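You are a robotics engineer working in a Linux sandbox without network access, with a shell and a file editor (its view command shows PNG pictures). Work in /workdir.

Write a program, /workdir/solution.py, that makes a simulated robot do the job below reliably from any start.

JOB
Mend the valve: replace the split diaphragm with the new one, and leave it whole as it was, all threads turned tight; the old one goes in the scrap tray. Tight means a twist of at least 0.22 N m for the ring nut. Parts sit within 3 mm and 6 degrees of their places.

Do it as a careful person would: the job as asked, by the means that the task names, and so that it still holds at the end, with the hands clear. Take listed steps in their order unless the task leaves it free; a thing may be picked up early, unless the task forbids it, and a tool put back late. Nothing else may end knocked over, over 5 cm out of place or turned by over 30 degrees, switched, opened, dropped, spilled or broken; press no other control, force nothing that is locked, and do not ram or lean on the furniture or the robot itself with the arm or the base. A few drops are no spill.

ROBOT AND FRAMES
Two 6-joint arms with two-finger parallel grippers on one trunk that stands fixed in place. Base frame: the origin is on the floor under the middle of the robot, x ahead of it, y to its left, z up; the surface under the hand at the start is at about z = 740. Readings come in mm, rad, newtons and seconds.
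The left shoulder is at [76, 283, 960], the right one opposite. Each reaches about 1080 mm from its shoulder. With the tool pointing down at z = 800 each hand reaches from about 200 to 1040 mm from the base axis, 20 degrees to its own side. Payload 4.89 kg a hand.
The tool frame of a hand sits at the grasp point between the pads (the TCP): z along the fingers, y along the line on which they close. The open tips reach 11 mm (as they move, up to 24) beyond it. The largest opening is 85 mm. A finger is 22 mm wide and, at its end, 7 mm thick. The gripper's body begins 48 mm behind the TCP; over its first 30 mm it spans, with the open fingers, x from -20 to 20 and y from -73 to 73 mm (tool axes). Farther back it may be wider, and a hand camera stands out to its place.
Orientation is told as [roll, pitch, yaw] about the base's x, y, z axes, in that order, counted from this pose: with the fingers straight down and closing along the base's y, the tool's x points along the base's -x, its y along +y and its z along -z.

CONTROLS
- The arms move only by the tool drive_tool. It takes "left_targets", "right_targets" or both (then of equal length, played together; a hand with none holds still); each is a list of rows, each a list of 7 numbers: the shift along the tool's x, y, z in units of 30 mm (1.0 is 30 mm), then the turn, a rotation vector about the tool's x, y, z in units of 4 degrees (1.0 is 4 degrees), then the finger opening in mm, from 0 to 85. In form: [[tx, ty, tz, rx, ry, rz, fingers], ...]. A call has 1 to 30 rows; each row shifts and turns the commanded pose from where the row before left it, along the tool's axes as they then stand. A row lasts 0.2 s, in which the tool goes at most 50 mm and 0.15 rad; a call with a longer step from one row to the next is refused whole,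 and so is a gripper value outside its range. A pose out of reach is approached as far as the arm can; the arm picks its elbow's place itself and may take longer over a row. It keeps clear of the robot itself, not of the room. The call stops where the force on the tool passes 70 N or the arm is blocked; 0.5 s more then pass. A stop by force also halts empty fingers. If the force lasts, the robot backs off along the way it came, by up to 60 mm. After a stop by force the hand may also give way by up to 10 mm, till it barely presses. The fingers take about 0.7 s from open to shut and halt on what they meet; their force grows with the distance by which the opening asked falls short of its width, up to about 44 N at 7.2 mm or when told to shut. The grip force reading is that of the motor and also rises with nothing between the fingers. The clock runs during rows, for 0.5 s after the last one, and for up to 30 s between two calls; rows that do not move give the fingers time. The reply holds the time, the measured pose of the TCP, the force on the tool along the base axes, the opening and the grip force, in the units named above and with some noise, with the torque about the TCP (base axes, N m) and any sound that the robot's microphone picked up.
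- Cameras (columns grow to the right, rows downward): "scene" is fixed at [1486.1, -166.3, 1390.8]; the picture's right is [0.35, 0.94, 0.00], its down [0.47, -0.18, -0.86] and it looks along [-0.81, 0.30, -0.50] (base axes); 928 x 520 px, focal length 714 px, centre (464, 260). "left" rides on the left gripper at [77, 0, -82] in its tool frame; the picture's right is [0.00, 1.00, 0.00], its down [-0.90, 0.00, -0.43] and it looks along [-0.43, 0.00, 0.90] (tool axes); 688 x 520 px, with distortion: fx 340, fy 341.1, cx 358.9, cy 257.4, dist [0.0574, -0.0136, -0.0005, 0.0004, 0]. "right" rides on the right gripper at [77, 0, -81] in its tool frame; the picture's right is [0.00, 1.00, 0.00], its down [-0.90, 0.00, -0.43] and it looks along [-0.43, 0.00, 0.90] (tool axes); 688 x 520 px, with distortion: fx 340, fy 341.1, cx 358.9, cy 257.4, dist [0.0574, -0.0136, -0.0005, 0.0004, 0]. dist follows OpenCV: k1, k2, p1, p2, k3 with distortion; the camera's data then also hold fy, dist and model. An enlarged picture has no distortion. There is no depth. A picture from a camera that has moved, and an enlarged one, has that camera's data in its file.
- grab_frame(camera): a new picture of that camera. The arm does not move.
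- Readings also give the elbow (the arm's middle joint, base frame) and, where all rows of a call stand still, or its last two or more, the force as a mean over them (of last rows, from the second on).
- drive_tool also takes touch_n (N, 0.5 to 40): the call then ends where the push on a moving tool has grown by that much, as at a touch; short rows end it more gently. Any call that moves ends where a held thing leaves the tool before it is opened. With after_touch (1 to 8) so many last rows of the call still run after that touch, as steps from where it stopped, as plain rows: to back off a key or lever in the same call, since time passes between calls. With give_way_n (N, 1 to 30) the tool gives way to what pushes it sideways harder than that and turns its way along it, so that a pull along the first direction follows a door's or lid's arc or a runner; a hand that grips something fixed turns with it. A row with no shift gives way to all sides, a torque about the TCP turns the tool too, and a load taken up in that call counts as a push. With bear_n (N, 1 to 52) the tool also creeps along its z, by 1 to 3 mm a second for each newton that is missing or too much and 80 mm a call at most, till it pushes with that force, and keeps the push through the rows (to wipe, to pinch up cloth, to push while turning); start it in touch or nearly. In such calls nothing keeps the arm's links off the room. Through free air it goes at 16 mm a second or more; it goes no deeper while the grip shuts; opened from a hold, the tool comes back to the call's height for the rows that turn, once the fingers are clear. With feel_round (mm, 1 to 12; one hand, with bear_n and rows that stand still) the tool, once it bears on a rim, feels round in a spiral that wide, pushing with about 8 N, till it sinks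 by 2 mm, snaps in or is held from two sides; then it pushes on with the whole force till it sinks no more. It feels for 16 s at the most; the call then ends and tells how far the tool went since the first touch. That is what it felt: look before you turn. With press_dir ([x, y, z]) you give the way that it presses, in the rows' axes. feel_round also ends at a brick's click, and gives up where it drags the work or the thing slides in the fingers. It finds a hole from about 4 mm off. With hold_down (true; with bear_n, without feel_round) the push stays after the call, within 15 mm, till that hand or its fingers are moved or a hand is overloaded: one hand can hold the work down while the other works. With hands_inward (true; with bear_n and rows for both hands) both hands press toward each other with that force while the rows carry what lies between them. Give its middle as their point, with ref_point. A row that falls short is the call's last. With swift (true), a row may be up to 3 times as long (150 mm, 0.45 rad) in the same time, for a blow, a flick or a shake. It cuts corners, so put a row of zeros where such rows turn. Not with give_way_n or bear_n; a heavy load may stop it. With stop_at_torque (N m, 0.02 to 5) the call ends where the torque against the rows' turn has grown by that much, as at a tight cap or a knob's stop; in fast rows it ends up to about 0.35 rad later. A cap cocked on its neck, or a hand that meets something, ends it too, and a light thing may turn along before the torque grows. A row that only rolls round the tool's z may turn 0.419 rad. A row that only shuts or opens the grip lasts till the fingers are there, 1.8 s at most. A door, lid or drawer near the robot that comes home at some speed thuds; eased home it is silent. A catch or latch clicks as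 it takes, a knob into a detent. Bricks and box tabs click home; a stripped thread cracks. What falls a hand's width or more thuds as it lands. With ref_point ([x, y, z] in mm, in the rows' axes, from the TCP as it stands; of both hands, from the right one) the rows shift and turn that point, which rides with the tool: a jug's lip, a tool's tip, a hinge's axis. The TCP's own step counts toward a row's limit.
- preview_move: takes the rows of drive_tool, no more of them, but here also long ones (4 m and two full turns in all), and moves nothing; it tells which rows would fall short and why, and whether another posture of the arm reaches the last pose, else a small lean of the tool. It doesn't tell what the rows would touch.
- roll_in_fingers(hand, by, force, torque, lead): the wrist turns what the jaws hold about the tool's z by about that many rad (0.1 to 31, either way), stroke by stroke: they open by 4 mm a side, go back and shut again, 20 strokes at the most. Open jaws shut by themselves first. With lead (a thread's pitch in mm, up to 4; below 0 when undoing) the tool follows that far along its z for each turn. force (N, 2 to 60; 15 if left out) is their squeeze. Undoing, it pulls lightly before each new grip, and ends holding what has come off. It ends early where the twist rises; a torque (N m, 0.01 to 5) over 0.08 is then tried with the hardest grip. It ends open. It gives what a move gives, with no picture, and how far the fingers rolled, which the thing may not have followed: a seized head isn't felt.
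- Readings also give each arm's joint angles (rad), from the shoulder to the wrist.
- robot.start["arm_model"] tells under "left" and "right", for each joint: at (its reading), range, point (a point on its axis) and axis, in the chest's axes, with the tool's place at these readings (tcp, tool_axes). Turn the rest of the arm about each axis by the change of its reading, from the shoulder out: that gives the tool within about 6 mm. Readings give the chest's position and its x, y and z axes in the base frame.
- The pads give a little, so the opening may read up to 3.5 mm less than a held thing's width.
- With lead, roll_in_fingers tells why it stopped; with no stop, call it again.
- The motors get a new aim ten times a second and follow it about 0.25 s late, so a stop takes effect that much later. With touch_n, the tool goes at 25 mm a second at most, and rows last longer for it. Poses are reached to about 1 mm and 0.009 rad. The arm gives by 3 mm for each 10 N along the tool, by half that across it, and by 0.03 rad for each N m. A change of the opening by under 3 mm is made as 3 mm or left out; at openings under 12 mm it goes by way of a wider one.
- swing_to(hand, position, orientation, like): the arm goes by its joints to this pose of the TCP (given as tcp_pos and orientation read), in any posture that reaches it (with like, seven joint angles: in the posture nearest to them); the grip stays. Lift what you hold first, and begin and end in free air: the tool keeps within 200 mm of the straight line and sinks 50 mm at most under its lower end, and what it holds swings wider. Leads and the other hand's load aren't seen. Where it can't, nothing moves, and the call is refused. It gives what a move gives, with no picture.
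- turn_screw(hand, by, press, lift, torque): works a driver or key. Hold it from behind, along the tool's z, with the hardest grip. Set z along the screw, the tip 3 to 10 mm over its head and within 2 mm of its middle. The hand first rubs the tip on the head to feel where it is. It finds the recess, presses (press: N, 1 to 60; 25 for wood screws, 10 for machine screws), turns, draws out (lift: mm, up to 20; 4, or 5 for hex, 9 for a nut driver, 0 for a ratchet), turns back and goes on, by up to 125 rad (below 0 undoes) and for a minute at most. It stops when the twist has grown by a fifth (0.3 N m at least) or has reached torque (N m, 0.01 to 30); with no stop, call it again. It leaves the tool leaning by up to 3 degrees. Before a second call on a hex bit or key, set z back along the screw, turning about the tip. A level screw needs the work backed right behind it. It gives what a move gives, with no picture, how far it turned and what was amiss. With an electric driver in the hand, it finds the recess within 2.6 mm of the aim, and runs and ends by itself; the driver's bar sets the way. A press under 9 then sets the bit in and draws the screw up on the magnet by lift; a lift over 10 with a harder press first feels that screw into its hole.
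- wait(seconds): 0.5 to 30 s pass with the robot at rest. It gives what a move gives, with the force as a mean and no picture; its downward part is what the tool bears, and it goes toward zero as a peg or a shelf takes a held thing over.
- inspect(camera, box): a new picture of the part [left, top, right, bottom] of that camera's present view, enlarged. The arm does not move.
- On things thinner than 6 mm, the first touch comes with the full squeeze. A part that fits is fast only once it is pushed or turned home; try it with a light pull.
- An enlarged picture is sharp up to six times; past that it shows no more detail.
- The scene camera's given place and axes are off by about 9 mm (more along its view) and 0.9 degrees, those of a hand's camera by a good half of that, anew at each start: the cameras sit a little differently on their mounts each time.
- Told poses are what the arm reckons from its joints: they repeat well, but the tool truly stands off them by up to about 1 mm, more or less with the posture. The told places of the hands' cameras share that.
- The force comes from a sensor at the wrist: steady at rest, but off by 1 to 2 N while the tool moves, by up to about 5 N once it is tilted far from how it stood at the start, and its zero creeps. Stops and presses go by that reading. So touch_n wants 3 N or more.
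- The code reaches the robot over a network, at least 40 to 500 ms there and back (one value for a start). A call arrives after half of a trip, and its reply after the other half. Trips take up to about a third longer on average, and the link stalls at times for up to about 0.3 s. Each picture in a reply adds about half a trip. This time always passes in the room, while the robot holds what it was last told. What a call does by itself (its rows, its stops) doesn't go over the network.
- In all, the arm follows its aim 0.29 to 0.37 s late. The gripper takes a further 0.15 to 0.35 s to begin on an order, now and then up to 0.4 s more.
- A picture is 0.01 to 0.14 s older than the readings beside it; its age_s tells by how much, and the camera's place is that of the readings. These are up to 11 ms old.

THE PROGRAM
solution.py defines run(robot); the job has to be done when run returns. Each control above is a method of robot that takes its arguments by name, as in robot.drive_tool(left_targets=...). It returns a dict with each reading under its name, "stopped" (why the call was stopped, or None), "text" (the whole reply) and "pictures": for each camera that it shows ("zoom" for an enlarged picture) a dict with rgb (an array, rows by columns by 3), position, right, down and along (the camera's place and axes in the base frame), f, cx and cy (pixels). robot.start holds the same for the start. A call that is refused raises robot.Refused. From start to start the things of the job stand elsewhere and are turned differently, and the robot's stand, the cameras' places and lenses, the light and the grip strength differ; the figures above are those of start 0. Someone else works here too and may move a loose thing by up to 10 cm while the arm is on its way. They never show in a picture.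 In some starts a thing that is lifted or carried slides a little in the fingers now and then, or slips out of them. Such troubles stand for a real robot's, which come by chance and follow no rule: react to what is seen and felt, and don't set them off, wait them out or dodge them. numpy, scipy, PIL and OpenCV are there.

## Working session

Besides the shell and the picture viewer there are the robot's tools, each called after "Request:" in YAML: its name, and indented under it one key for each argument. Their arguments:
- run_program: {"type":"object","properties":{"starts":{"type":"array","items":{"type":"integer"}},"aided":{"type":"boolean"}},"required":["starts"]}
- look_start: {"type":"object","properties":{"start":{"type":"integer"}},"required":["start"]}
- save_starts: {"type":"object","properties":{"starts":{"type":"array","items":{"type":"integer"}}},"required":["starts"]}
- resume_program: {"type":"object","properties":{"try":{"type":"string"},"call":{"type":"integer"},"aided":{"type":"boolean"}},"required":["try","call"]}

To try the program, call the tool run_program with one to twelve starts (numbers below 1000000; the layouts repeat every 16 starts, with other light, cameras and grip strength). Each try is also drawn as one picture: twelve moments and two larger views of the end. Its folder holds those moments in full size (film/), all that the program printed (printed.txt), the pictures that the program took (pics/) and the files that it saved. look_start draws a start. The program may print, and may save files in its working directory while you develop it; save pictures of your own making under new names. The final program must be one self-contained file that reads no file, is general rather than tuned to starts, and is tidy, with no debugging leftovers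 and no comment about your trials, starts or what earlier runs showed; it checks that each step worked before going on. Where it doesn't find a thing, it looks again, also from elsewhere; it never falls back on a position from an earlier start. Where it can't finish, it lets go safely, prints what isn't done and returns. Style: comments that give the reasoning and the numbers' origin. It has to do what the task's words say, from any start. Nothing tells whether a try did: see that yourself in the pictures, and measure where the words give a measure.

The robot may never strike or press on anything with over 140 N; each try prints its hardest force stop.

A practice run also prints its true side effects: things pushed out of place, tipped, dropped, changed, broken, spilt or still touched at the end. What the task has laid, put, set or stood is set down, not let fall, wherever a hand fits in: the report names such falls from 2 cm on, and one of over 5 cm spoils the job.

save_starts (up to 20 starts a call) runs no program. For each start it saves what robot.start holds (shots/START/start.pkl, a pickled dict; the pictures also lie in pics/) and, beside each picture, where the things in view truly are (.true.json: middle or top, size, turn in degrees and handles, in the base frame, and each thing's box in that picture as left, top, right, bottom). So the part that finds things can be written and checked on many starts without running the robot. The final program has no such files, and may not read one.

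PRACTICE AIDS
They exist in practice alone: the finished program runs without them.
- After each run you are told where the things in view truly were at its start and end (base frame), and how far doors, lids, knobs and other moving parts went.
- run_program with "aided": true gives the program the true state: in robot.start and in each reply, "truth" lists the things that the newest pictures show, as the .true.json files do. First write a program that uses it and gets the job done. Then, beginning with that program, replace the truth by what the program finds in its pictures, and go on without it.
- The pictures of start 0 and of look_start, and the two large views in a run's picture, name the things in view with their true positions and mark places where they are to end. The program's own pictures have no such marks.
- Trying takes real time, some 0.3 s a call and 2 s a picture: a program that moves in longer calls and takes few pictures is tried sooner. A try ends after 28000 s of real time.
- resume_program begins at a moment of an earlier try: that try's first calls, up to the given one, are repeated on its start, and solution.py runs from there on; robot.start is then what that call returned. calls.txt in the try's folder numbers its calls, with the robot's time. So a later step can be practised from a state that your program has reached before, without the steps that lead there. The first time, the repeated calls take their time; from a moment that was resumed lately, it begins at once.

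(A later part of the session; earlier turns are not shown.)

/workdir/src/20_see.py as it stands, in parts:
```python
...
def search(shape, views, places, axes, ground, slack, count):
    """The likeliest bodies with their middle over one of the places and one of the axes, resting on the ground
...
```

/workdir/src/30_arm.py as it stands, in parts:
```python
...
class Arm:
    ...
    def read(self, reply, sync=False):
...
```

View /workdir/my/m.png

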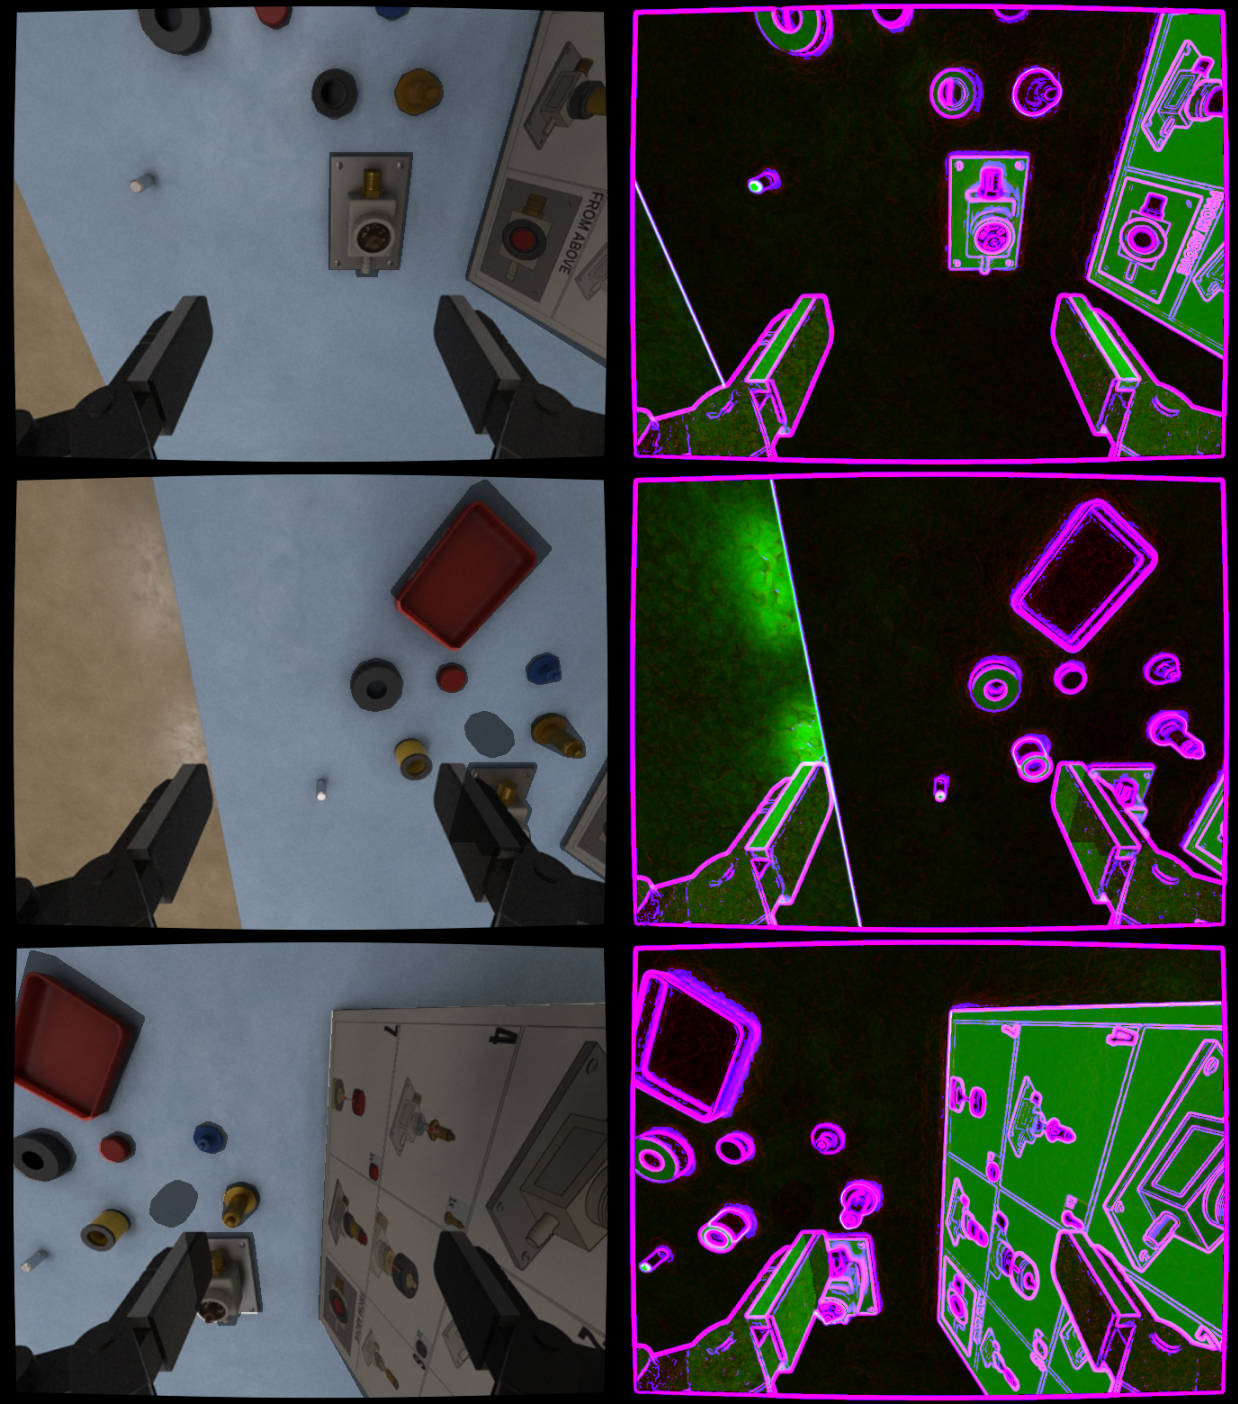

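```bash
cd /workdir && cat > dev/drops.py <<'E'
import re,sys,glob,numpy as np
rows=[]
for f in sorted(sum((glob.glob(f'/workdir/runs/{r}_start*/log.txt') for r in sys.argv[1:]),[])):
    L=open(f).read().split('\n'); valve=None; part=None; inj=False
    for i,l in enumerate(L):
        m=re.search(r'valve \[([^\]]*)\]',l)
        if m and valve is None: valve=np.array(m[1].split(),float)
        m=re.match(r'#\d+ t=\d+ cpu=\d+ (\w+) (.*)',l)
        if m: step,part=m[1],m[2]
        if 'INJECT' in l: inj=True
        m=re.search(r'SETBACK it slipped.*? at \[([^\]]*)\]',l)
        if m:
            p=np.array(m[1].split(),float); end=None
            for k in L[i+1:]:
                if 'hold yaw' in k: break
                t=re.search(r'(?:examine|ok '+part+r').*truth \[([^\]]*)\] t(\d+)',k)
                if t:
                    end=(np.array(t[1].split(','),float),int(t[2]))
                    if 'ok ' in k: break
            rows.append((part,f.split('/')[-2],step,inj,p-valve,end and np.linalg.norm((end[0]-p)[:2]),end and end[0]-valve,end and end[1])); inj=False
np.set_printoptions(precision=0,suppress=True)
for r in sorted(rows,key=lambda r:(r[0],np.hypot(*r[4][:2]))):
    print(f'{r[0]:16s} {r[1]:12s} {r[2]:10s} {"inj " if r[3] else "REAL"} from {str(r[4]):20s} went {r[5] or 0:4.0f} to {str(r[6]):20s} tilt {r[7]}')
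E
python dev/drops.py 014 015 018 022
```

```text
cap              018_start5   clear_away inj  from [-58.  -9. 163.]     went  108 to [-135.  -83.    9.]  tilt 168
cap              022_start9   clear_away inj  from [-72. -22. 162.]     went  246 to [-266. -174.    7.]  tilt 180
cap              022_start3   clear_away inj  from [-72. -22. 163.]     went  145 to [-199.  -94.    6.]  tilt 0
cap              014_start11  fit        REAL from [  0.  90. 130.]     went   12 to [12. 87. 15.]        tilt 90
cap              022_start12  clear_away inj  from [-101.  -24.  163.]  went  187 to [-237. -153.    7.]  tilt 0
cap              022_start14  fit        inj  from [-109.  -30.  165.]  went   12 to [-101.  -22.    6.]  tilt 0
cap              022_start14  fit        inj  from [-130.  -40.  150.]  went   22 to [-110.  -30.    6.]  tilt 0
cap              022_start1   clear_away REAL from [-130.  -60.  163.]  went   11 to [-140.  -56.    8.]  tilt 180
cap              022_start1   clear_away inj  from [-205.  -89.   92.]  went   24 to [-228.  -84.    8.]  tilt 180
cap              022_start1   clear_away inj  from [-242.  -84.   96.]  went   22 to [-223.  -73.   14.]  tilt 90
cap              018_start5   clear_away inj  from [-234. -147.   91.]  went   38 to [-197. -158.   14.]  tilt 90
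cap              022_start12  fit        inj  from [-238. -153.  132.]  went    3 to [-239. -155.    7.]  tilt 0
cap              022_start9   clear_away inj  from [-252. -175.   96.]  went   41 to [-274. -210.    7.]  tilt 180
coil             022_start6   clear_away inj  from [  0.  -0. 171.]     went    1 to [-1. -0. 83.]        tilt 0
coil             018_start5   clear_away inj  from [  1.  -0. 175.]     went    2 to [ 2. -2. 83.]        tilt 0
coil             022_start15  clear_away inj  from [  1.  -0. 175.]     went    2 to [-0.  1. 83.]        tilt 0
coil             018_start5   clear_away inj  from [  1.  -1. 173.]     went    0 to [ 2. -1. 83.]        tilt 0
coil             022_start15  clear_away inj  from [-43.  12. 170.]     went  341 to [-368.  115.   18.]  tilt 0
coil             018_start15  clear_away inj  from [-46.   2. 171.]     went  265 to [-271.  141.   18.]  tilt 180
coil             022_start6   clear_away inj  from [-45. -44. 170.]     went 1411 to [1287.  421. -721.]  tilt 90
coil             022_start9   fit        inj  from [ -80. -101.  115.]  went    2 to [ -82. -100.   18.]  tilt 0
guide tube       022_start3   clear_away inj  from [  0.   0. 166.]     went    1 to [-1.  0. 80.]        tilt 0
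guide tube       022_start11  clear_away inj  from [ -0.  -0. 163.]     went    1 to [-2. -1. 81.]        tilt 0
guide tube       022_start12  clear_away inj  from [  0.  -0. 162.]     went    1 to [ 1.  0. 81.]        tilt 0
guide tube       018_start15  clear_away inj  from [ -0.  -0. 166.]     went    1 to [-0.  1. 81.]        tilt 0
guide tube       018_start18  clear_away inj  from [  0.   0. 166.]     went    1 to [ 0.  1. 81.]        tilt 0
guide tube       018_start5   clear_away inj  from [  0.   0. 163.]     went    1 to [ 1. -1. 81.]        tilt 0
guide tube       018_start5   clear_away inj  from [  1.   0. 167.]     went    1 to [ 1. -1. 81.]        tilt 0
guide tube       022_start11  clear_away inj  from [ -0.   1. 166.]     went    3 to [-0. -2. 81.]        tilt 0
guide tube       018_start15  clear_away inj  from [-15. -45. 162.]     went  152 to [ -44. -194.   14.]  tilt 103
guide tube       022_start1   clear_away inj  from [-40.  27. 162.]     went  119 to [-157.   50.   30.]  tilt 0
guide tube       022_start12  clear_away inj  from [-61. -17. 163.]     went  108 to [-163.   19.   29.]  tilt 0
guide tube       015_start0   fit        REAL from [-231.    2.  126.]  went   78 to [-196.  -68.   13.]  tilt 103
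guide tube       015_start0   fit        REAL from [-265.   17.   93.]  went   28 to [-240.   30.   28.]  tilt 0
guide tube       022_start9   fit        inj  from [-229. -182.  163.]  went   18 to [-227. -200.   14.]  tilt 103
guide tube       022_start9   fit        inj  from [-226. -209.  105.]  went   35 to [-223. -244.   14.]  tilt 103
guide tube       018_start18  clear_away REAL from [-261. -189.  162.]  went   80 to [-293. -262.   14.]  tilt 103
guide tube       022_start14  fit        inj  from [-330. -130.  153.]  went   58 to [-331. -188.   13.]  tilt 103
guide tube       022_start14  fit        inj  from [-330. -130.  124.]  went    1 to [-331. -131.   28.]  tilt 0
guide tube       018_start18  fit        REAL from [-311. -212.  116.]  went    0 to None                 tilt None
guide tube       018_start18  clear_away inj  from [-301. -252.  102.]  went   69 to [-322. -318.   14.]  tilt 103
new diaphragm    022_start9   fit        inj  from [-136.  -72.  121.]  went   32 to [-165.  -87.   14.]  tilt 0
new diaphragm    018_start10  fit        inj  from [-160.    8.  124.]  went    4 to [-164.    6.   13.]  tilt 0
new diaphragm    018_start10  fit        inj  from [-165.    6.  125.]  went    2 to [-163.    5.   13.]  tilt 0
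new diaphragm    022_start12  fit        inj  from [-172.  -62.  120.]  went   35 to [-207.  -68.   14.]  tilt 0
new diaphragm    022_start9   fit        inj  from [-161.  -87.  121.]  went   17 to [-177.  -92.   14.]  tilt 0
new diaphragm    022_start14  fit        inj  from [-148. -151.  108.]  went    1 to [-149. -152.   13.]  tilt 0
new diaphragm    018_start18  fit        inj  from [-198. -240.  121.]  went    4 to [-196. -243.   14.]  tilt 0
new diaphragm    018_start18  fit        inj  from [-196. -245.  123.]  went    1 to [-197. -244.   14.]  tilt 0
plunger          022_start1   clear_away inj  from [  0.   0. 134.]     went    1 to [ 0.  1. 82.]        tilt 0
plunger          022_start3   clear_away inj  from [-58. -50. 130.]     went  192 to [ -45. -242.   13.]  tilt 0
plunger          018_start15  clear_away inj  from [-35. -77. 131.]     went   60 to [ -24. -137.   14.]  tilt 0
plunger          022_start11  clear_away inj  from [-51.  90. 131.]     went   36 to [-32.  59.   7.]     tilt 90
plunger          014_start11  fit        REAL from [-110.  -70.  106.]  went  199 to [12. 87. 15.]        tilt 90
plunger          022_start1   clear_away REAL from [ -99. -130.   94.]  went   10 to [-100. -120.    8.]  tilt 90
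plunger          022_start1   clear_away inj  from [-174. -116.   95.]  went   79 to [-173. -195.    8.]  tilt 90
plunger          018_start10  fit        inj  from [-291.   -0.  134.]  went    4 to [-290.   -4.    6.]  tilt 90
plunger          018_start18  fit        inj  from [-240. -181.  132.]  went   13 to [-253. -179.    7.]  tilt 90
ring nut         018_start15  clear_away inj  from [  0.   0. 148.]     went    1 to [-0.  1. 61.]        tilt 0
ring nut         022_start3   clear_away inj  from [ -0.   0. 166.]     went    0 to [-1.  0. 60.]        tilt 0
ring nut         022_start3   clear_away inj  from [  0.   0. 162.]     went    1 to [-1.  0. 60.]        tilt 0
ring nut         018_start10  clear_away inj  from [  0.   0. 159.]     went    0 to [ 0.  0. 60.]        tilt 0
ring nut         022_start11  clear_away inj  from [ -0.  -0. 167.]     went    0 to [-0. -1. 61.]        tilt 0
ring nut         018_start18  clear_away inj  from [ -0.  -1. 164.]     went    2 to [ 0.  1. 61.]        tilt 0
ring nut         022_start14  clear_away inj  from [ -1.  -0. 166.]     went    1 to [-1.  0. 60.]        tilt 0
ring nut         018_start18  clear_away inj  from [  1.   1. 160.]     went    1 to [ 0.  1. 61.]        tilt 0
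ring nut         018_start5   clear_away inj  from [-33. -31. 162.]     went   45 to [ 1. -1. 61.]        tilt 0
ring nut         018_start10  clear_away inj  from [-46. -12. 160.]     went   42 to [-6. -5. 91.]        tilt 61
ring nut         022_start15  clear_away inj  from [-57.  18. 159.]     went  517 to [-380.  421.   27.]  tilt 90
split diaphragm  018_start10  clear_away inj  from [-37. -27. 122.]     went   47 to [ 1.  0. 68.]        tilt 27
split diaphragm  018_start10  clear_away inj  from [-46. -33. 118.]     went   73 to [ -65. -104.   13.]  tilt 0
split diaphragm  022_start12  clear_away inj  from [-37. -52. 120.]     went   41 to [-47. -92.   9.]     tilt 120
split diaphragm  018_start15  clear_away inj  from [-86. -39. 121.]     went   46 to [-114.  -76.   20.]  tilt 36
split diaphragm  022_start12  clear_away inj  from [-46. -84. 100.]     went   38 to [ -32. -119.    9.]  tilt 120
split diaphragm  022_start1   clear_away inj  from [-106.    4.  109.]  went    1 to [-105.    3.   14.]  tilt 0
split diaphragm  022_start1   clear_away REAL from [-134.    4.  120.]  went   29 to [-105.    3.   14.]  tilt 0
split diaphragm  022_start1   clear_away inj  from [-167.    4.  106.]  went   32 to [-135.    4.   14.]  tilt 0
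```

```bash
cd /workdir/runs && head -3 022_start9/log.txt | cut -c1-250; sed -n '/#152/,/#262/p' 022_start9/log.txt | cut -c1-200; echo; sed -n '/#220/,/#308/p' 022_start15/log.txt | cut -c1-200; head -4 022_start15/log.txt | cut -c1-250
```

```text
#1 t=3 cpu=1 g 
   valve [849.8 178.8 740.4] yaw 0.0  truth [850, 180, 848] t0 mount [ -0.4   4.4 -10.4] [-0.1  0.  -0.2] wall 642 
   leaflet [907.8 313.3 740.4] 17 [([878.0, 406.0, 873.0], 17.0)] tray [541.2 159.7 740.4] -2 [([542.0, 165.0, 751.0], -1.0)]
   #152 INJECT cap
   #154 SETBACK it slipped out of the fingers at [597.3   3.7 836.1]  astray=False
#156 t=467 cpu=111 find cap
   #167 examine [576.  -31.8 752.4] [576.2 -32.4 747. ] t180 sup=0.87 col=0.87 sc=292  truth [576, -31, 747] t180 n=3
   #171 ok cap [576.2 -32.4 746.9] t179 truth [576, -31, 747] t180 n=2 [t179 s0.87 c0.83 sc190 | t1 s0.64 c0.72 sc95]
#171 t=504 cpu=119 clear_away cap
   #175 ok cap [576.2 -32.3 747.1] t179 truth [576, -31, 747] t180 n=2 [t179 s0.86 c0.83 sc188 | t1 s0.64 c0.72 sc94]
   #184 hold yaw=0 lean=-45->45 off=[ 0.  -0.3  0.9] w=27.5
   #191 let go [629.4 -40.6 754.2] t90 truth [629, -40, 754] t91 lean=45
#193 t=556 cpu=121 find cap
   #204 examine [632.  -41.8 752.4] [630.2 -42.6 754.2] t90 sup=0.76 col=0.91 sc=201  truth [630, -41, 754] t90 n=3
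   #208 ok cap [630.2 -42.4 754.1] t90 truth [630, -41, 754] t90 n=2 [t90 s0.84 c0.88 sc165 | t92 s0.60 c0.85 sc91]
#208 t=593 cpu=128 clear_away cap
   #212 ok cap [630.2 -42.6 754. ] t90 truth [630, -41, 754] t90 n=2 [t90 s0.83 c0.88 sc160 | t92 s0.61 c0.85 sc90]
   #221 hold yaw=30 lean=-45->45 off=[-0.3 -0.  -0. ] w=27.5
   #229 let go [720.  138.5 747.9] t0 truth [720, 139, 747] t0 lean=45
    !! #233 leaflet moved [878.0, 406.0, 873.0] y17.0 -> [887.0, 403.0, 873.0] y18.0 t0
   #234 ok cap [719.4 138.2 748. ] t0 truth [720, 139, 747] t0 n=1 [t1 s0.81 c0.96 sc91 | t180 s0.59 c0.96 sc52]
#234 t=657 cpu=131 check coil
   #238 ok coil [849.8 178.8 823.4] t0 truth [850, 180, 823] t0 n=2 [t0 s0.86 c0.87 sc382]
#238 t=666 cpu=132 clear_away coil
   #242 ok coil [849.8 178.8 823.4] t0 truth [850, 180, 823] t0 n=2 [t0 s0.86 c0.85 sc360]
   #251 hold yaw=0 lean=0->0 off=[-0.4  0.9  0.7] w=37.7
   #258 let go [770.2  79.4 758.9] t1 truth [770, 80, 758] t1 lean=-0
   #263 ok coil [770.3  78.6 757.7] t0 truth [770, 80, 758] t0 n=1 [t0 s0.85 c0.91 sc205 | t179 s0.84 c0.91 sc198]
#263 t=716 cpu=135 clear_away ring nut
   #267 ok ring nut [849.8 178.8 795.2] t0 truth [850, 180, 795] t0 n=2 [t1 s0.80 c0.87 sc222]
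   #276 hold yaw=0 lean=0->0 off=[-0.3  0.8 -0.1] w=52.8
    #277 roll_in_fingers t=814 p=[849.6, 180.0, 813.9] F=[0.0, -1.0, -0.2] w=66.1  ['fingers rolled: -15.01']
    !! #278 ring nut moved [850.0, 180.0, 800.0] y140.0 -> [850.0, 181.0, 807.0] y141.0 t2
    #278 roll_in_fingers t=847 p=[849.9, 180.8, 821.4] F=[0.4, -1.4, -0.3] w=52.8 it has come off its thread and is still held ['fingers rolled: -6.283']
   #285 let go [720.2   8.7 751.2] t1 truth [721, 8, 750] t0 lean=0
   #290 ok ring nut [720.2   7.1 750.2] t0 truth [721, 8, 750] t0 n=1 [t0 s0.81 c0.91 sc149 | t180 s0.30 c0.89 sc-1]
#290 t=876 cpu=138 clear_away guide tube
   #294 ok guide tube [849.8 178.8 821.3] t0 truth [850, 180, 821] t0 n=2 [t0 s0.83 c0.72 sc287]
   #303 hold yaw=0 lean=0->0 off=[-0.5 -0.1  1.6] w=20.9
   #310 let go [620.3  -1.5 768.7] t0 truth [620, -1, 769] t0 lean=-0
   #315 ok guide tube [619.9  -2.2 769.4] t0 truth [620, -1, 769] t0 n=1 [t0 s0.86 c0.74 sc158 | t177 s0.11 c0.25 sc-36]
#315 t=934 cpu=140 clear_away plunger
   #319 ok plunger [849.8 178.8 821.9] t0 truth [850, 180, 822] t0 n=2 [t0 s0.86 c0.86 sc132]
   #328 hold yaw=0 lean=0->0 off=[-0.2  0.3 -0.5] w=13.9
   #335 let go [659.3 158.4 754. ] t0 truth [660, 159, 754] t0 lean=0
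   #340 ok plunger [659.  157.5 754.8] t0 truth [660, 159, 754] t0 n=1 [t0 s0.74 c0.85 sc53 | t180 s0.42 c0.56 sc13]
#340 t=989 cpu=143 clear_away split diaphragm
   #344 ok split diaphragm [849.8 178.8 801.9] t0 truth [850, 180, 802] t0 n=2 [t0 s0.75 c0.68 sc111]
   #351 hold yaw=0 lean=0->0 off=[-0.1 -0.3  0.2] w=11.3
   #356 spot [541.2 159.7 744.4] not free
   #363 let go [540.6 164.8 758. ] t0 truth [541, 166, 758] t0 lean=0
   #368 ok split diaphragm [540.5 164.7 757.9] t0 truth [541, 166, 757] t0 n=1 [t0 s0.79 c0.74 sc89 | t180 s0.07 c0.20 sc-17]
#368 t=1048 cpu=149 fit new diaphragm
   #372 ok new diaphragm [649.2  70.  753.1] t0 truth [649, 71, 754] t0 n=2 [t0 s0.79 c0.86 sc195 | t179 s0.03 c0.21 sc-40]
   #381 hold yaw=0 lean=0->0 off=[0.3 0.  0.1] w=11.6
   #383 INJECT new diaphragm
    #384 drive_tool t=1084 p=[689.2, 91.4, 861.6] F=[-0.1, -1.5, 0.2] w=0.0  ['heard: thud']
   #385 SETBACK it slipped out of the fingers at [689.2  91.4 861.6]  astray=False
#387 t=1090 cpu=151 find new diaphragm
   #398 examine [671.7  85.6 752.4] [673.4  85.7 753.5] t0 sup=0.78 col=0.89 sc=295  truth [673, 87, 754] t0 n=3
   #402 ok new diaphragm [673.2  85.8 753.3] t0 truth [673, 87, 754] t0 n=2 [t0 s0.80 c0.86 sc202 | t179 s0.03 c0.21 sc-40]
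#402 t=1128 cpu=160 fit new diaphragm
   #406 ok new diaphragm [673.1  85.8 753.5] t0 truth [673, 87, 754] t0 n=2 [t0 s0.79 c0.86 sc202 | t179 s0.04 c0.22 sc-41]
   #415 hold yaw=0 lean=0->0 off=[-0.2 -0.3  0.2] w=11.6
   #417 INJECT new diaphragm
   #419 SETBACK it slipped out of the fingers at [713.7 106.5 861.7]  astray=False
#421 t=1167 cpu=162 find new diaphragm
   #432 examine [684.1  91.3 752.4] [685.1  91.1 753.6] t0 sup=0.77 col=0.88 sc=293  truth [685, 92, 754] t0 n=3
   #436 ok new diaphragm [685.1  91.2 753.5] t0 truth [685, 92, 754] t0 n=2 [t0 s0.80 c0.86 sc201 | t179 s0.04 c0.21 sc-39]
#436 t=1204 cpu=170 fit new diaphragm
   #440 ok new diaphragm [685.1  91.1 753.7] t0 truth [685, 92, 754] t0 n=2 [t0 s0.81 c0.86 sc202 | t180 s0.04 c0.23 sc-41]
   #446 hold yaw=0 lean=0->0 off=[-0.1  0.3  0.1] w=11.6
   #453 let go [850.2 178.1 801.5] t0 truth [850, 179, 802] t1 lean=-0
   #460 ok new diaphragm [849.8 178.8 801.9] t0 truth [850, 179, 802] t0 n=2 [t0 s0.75 c0.73 sc116]
#460 t=1257 cpu=173 check new diaphragm
   #464 ok new diaphragm [849.8 178.8 801.9] t0 truth [850, 179, 802] t0 n=2 [t0 s0.76 c0.71 sc121]
#464 t=1264 cpu=174 fit plunger
   #468 ok plunger [659.4 157.5 754.2] t0 truth [660, 159, 754] t0 n=2 [t0 s0.77 c0.80 sc105 | t180 s0.45 c0.56 sc31]
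   #477 hold yaw=0 lean=0->0 off=[-0.3  0.3 -0.2] w=13.9
   #485 let go [850.3 179.  821.4] t0 truth [851, 179, 821] t0 lean=0
   #492 ok plunger [849.8 178.8 821.9] t0 truth [851, 179, 822] t0 n=2 [t0 s0.88 c0.83 sc134]
#492 t=1328 cpu=176 fit guide tube
   #496 ok guide tube [620.   -2.4 769.1] t0 truth [620, -1, 769] t0 n=2 [t0 s0.82 c0.80 sc305 | t179 s0.07 c0.22 sc-84]
   #505 hold yaw=0 lean=0->0 off=[-0.  -0.2 -0.8] w=20.9
   #506 INJECT guide tube
    #507 drive_tool t=1363 p=[620.5, -3.5, 903.8] F=[-0.5, -1.2, 0.1] w=0.0  ['heard: thud']
   #508 SETBACK it slipped out of the fingers at [620.5  -3.5 903.8]  astray=False
#510 t=1370 cpu=179 find guide tube
   #521 examine [623.5 -16.7 752.4] [622.8 -21.8 754.8] t104 sup=0.68 col=0.82 sc=418  truth [623, -21, 754] t103 n=3
   #525 ok guide tube [622.9 -21.8 754.5] t104 truth [623, -21, 754] t103 n=2 [t104 s0.77 c0.81 sc349 | t77 s0.28 c0.57 sc-11]
#525 t=1409 cpu=189 check plunger
   #529 ok plunger [849.8 178.8 821.9] t0 truth [851, 179, 822] t0 n=2 [t0 s0.86 c0.84 sc134]
#529 t=1420 cpu=189 fit guide tube
   #533 ok guide tube [622.7 -21.9 754.7] t104 truth [623, -21, 754] t103 n=2 [t104 s0.77 c0.81 sc348 | t77 s0.26 c0.56 sc-18]
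   #544 hold yaw=94 lean=-45->53 off=[ 0.1 -0.   1. ] w=20.9
   #545 INJECT guide tube
   #547 SETBACK it slipped out of the fingers at [624.  -29.9 845.4]  astray=False
#549 t=1468 cpu=193 find guide tube
   #560 examine [628.1 -61.7 752.4] [626.7 -66.7 754.9] t104 sup=0.69 col=0.83 sc=420  truth [627, -65, 754] t103 n=3
   #564 ok guide tube [626.8 -66.8 754.3] t104 truth [627, -65, 754] t103 n=2 [t104 s0.77 c0.82 sc337 | t77 s0.26 c0.56 sc-21]
#564 t=1511 cpu=203 check plunger
   #568 ok plunger [849.8 178.8 821.9] t0 truth [851, 179, 822] t0 n=2 [t0 s0.84 c0.84 sc129]
#568 t=1522 cpu=204 fit guide tube
   #572 ok guide tube [626.7 -66.6 754.4] t104 truth [627, -65, 754] t103 n=2 [t104 s0.77 c0.82 sc340 | t76 s0.26 c0.56 sc-21]
   #583 hold yaw=88 lean=-45->53 off=[-0.1 -0.1 -0.3] w=20.0
   #590 let go [589.    8.8 771.3] t6 truth [589, 8, 770] t5 lean=53
#592 t=1580 cpu=208 find guide tube
   #603 examine [588.   10.9 752.4] [588.6  10.1 769.3] t0 sup=0.74 col=0.80 sc=377  truth [589, 11, 769] t0 n=3
   #607 ok guide tube [588.7   9.9 768.9] t0 truth [589, 11, 769] t0 n=2 [t0 s0.79 c0.80 sc285 | t179 s0.07 c0.22 sc-83]
#607 t=1619 cpu=217 fit guide tube
   #611 ok guide tube [588.6   9.9 769.2] t0 truth [589, 11, 769] t0 n=2 [t0 s0.79 c0.80 sc281 | t179 s0.08 c0.23 sc-83]
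   #618 hold yaw=0 lean=0->0 off=[ 0.1 -0.1  0.9] w=20.0
   #627 let go [849.6 179.2 821.6] t0 truth [850, 179, 821] t0 lean=0
   #634 ok guide tube [849.8 178.8 821.3] t0 truth [850, 179, 821] t0 n=2 [t0 s0.82 c0.70 sc276]
#634 t=1684 cpu=220 fit ring nut
   #638 ok ring nut [720.5   6.9 749.9] t0 truth [721, 8, 750] t0 n=2 [t1 s0.80 c0.90 sc286 | t179 s0.30 c0.87 sc0]
   #647 hold yaw=0 lean=0->0 off=[ 0.2  0.9 -0.3] w=52.8
   #656 let go [850.  179.5 801.6] t0 truth [850, 180, 801] t0 lean=0
   #663 ok ring nut [849.8 178.8 801.7] t0 truth [850, 180, 801] t0 n=2 [t0 s0.79 c0.90 sc220]
#663 t=1750 cpu=223 tighten ring nut
   #672 hold yaw=0 lean=0->0 off=[-0.   0.8  0.9] w=52.8
    #673 roll_in_fingers t=1837 p=[849.1, 180.2, 810.4] F=[-0.3, -1.2, -0.3] w=65.5  ['fingers rolled: 18.5']
    #674 roll_in_fingers t=1860 p=[849.6, 179.7, 810.2] F=[0.0, -1.3, -0.4] w=65.5 the twist at the wrist rose to the torque asked for ['fingers rolled: 0.506']
   #681 ok ring nut [849.8 178.8 795.4] t0 truth [850, 180, 795] t0 n=2 [t1 s0.83 c0.85 sc231]
#681 t=1873 cpu=226 fit coil
   #685 ok coil [770.1  78.4 758.4] t0 truth [770, 80, 758] t0 n=2 [t0 s0.83 c0.91 sc389 | t180 s0.83 c0.90 sc381]
   #694 hold yaw=0 lean=0->0 off=[-0.5 -0.1  1. ] w=37.7
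   #695 INJECT coil
   #697 SETBACK it slipped out of the fingers at [770.   78.2 855.1]  astray=False
#699 t=1914 cpu=228 find coil
   #710 examine [771.1  78.8 752.4] [767.9  77.5 758. ] t0 sup=0.81 col=0.89 sc=555  truth [768, 79, 758] t0 n=3
   #714 ok coil [767.8  77.6 758. ] t0 truth [768, 79, 758] t0 n=2 [t0 s0.83 c0.88 sc376 | t180 s0.83 c0.88 sc373]
#714 t=1953 cpu=239 check ring nut
   #718 ok ring nut [849.8 178.8 795.7] t0 truth [850, 180, 795] t0 n=2 [t1 s0.83 c0.85 sc234]
#718 t=1962 cpu=240 fit coil
   #722 ok coil [767.7  77.5 758. ] t0 truth [768, 79, 758] t0 n=2 [t0 s0.85 c0.88 sc397 | t180 s0.84 c0.87 sc390]
   #731 hold yaw=0 lean=0->0 off=[-0.2  0.6  0.9] w=37.1
   #737 let go [849.8 178.4 823. ] t0 truth [850, 179, 823] t0 lean=-0
   #744 ok coil [849.8 178.8 823.4] t0 truth [850, 179, 823] t0 n=2 [t0 s0.86 c0.84 sc364]
#744 t=2022 cpu=243 fit cap
   #748 ok cap [719.6 138.2 747.6] t0 truth [720, 139, 747] t0 n=2 [t1 s0.79 c0.90 sc162 | t179 s0.54 c0.90 sc86]
   #757 hold yaw=0 lean=0->0 off=[0.2 0.2 0.6] w=27.5
    #764 drive_tool t=2070 p=[850.5, 179.1, 865.4] F=[-0.3, -1.6, -0.9] w=27.5 stopped in row 24 (left hand): the force on the tool changed by as much as was asked; the  ['heard: snap']
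   #768 let go [850.6 179.  845.7] t0 truth [850, 179, 848] t0 lean=0
   #775 ok cap [849.8 178.8 848.4] t0 truth [850, 179, 848] t0 n=2 [t0 s0.79 c0.90 sc163]
#775 t=2092 cpu=245 check split diaphragm
   #779 ok split diaphragm [540.8 164.5 757.3] t0 truth [541, 166, 757] t0 n=2 [t0 s0.79 c0.74 sc177 | t179 s0.08 c0.19 sc-33]
end 780 calls, cpu 246.781913079
end 780 calls, cpu 247 rss 348

   #220 INJECT ring nut
   #222 SETBACK it slipped out of the fingers at [792.9 196.6 899. ]  astray=False
#224 t=799 cpu=179 find ring nut
   #236 examine [792.9 196.6 899. ] [819.4 214.1 769.8] t87 sup=0.24 col=0.12 sc=-13  truth [470, 600, 767] t90 n=3
   #242 examine [850.1 178.8 740.3] [811.3 185.  802.5] t82 sup=0.23 col=0.14 sc=-16  truth [470, 600, 767] t90 n=3
   #248 examine [795.1 136.8 740.3] [795.  164.4 798.1] t85 sup=0.22 col=0.09 sc=-17  truth [470, 600, 767] t90 n=3
   #254 examine [795.1 220.8 740.3] [803.5 192.6 797. ] t101 sup=0.24 col=0.08 sc=-13  truth [470, 600, 767] t90 n=3
   #260 examine [850.1 136.8 740.3] [860.2 160.8 829.9] t81 sup=0.24 col=0.07 sc=-8  truth [470, 600, 767] t90 n=3
   #266 examine [850.1 220.8 740.3] [874.3 215.3 768.2] t84 sup=0.31 col=0.12 sc=3  truth [470, 600, 767] t90 n=3
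   #272 examine [905.1 136.8 740.3] [870.5 137.5 770.2] t68 sup=0.23 col=0.10 sc=-18  truth [470, 600, 767] t90 n=3
   #278 examine [905.1 220.8 740.3] [877.6 211.2 770.6] t87 sup=0.22 col=0.14 sc=-23  truth [470, 600, 767] t90 n=3
   #284 examine [599.9  43.2 740.3] [581.   28.8 785.2] t93 sup=0.23 col=0.02 sc=-17  truth [470, 600, 767] t90 n=3
   #290 examine [617.   90.1 740.3] [613.3 120.4 789.8] t74 sup=0.24 col=0.06 sc=-15  truth [470, 600, 767] t90 n=3
   #296 examine [1210.8  560.6  752.3] None  truth [470, 600, 767] t90 n=0
   #300 examine [478.3 598.4 752.3] None  truth [470, 600, 767] t90 n=0
   #308 SETBACK the ring nut is nowhere to be seen at [413.  386.6 990.6]  astray=False
#1 t=3 cpu=0 g 
   valve [850.1 178.8 740.3] yaw 0.0  truth [850, 180, 848] t0 mount [-2.7  1.5  6.4] [ 0.5 -0.5  0.1] wall 632 
   leaflet [994.6 311.3 740.3] 15 [([968.0, 406.0, 873.0], 16.0)] tray [608.4  66.7 740.3] 70 [([601.0, 69.0, 751.0], -109.0)]
#20 t=53 cpu=11 find new diaphragm
```

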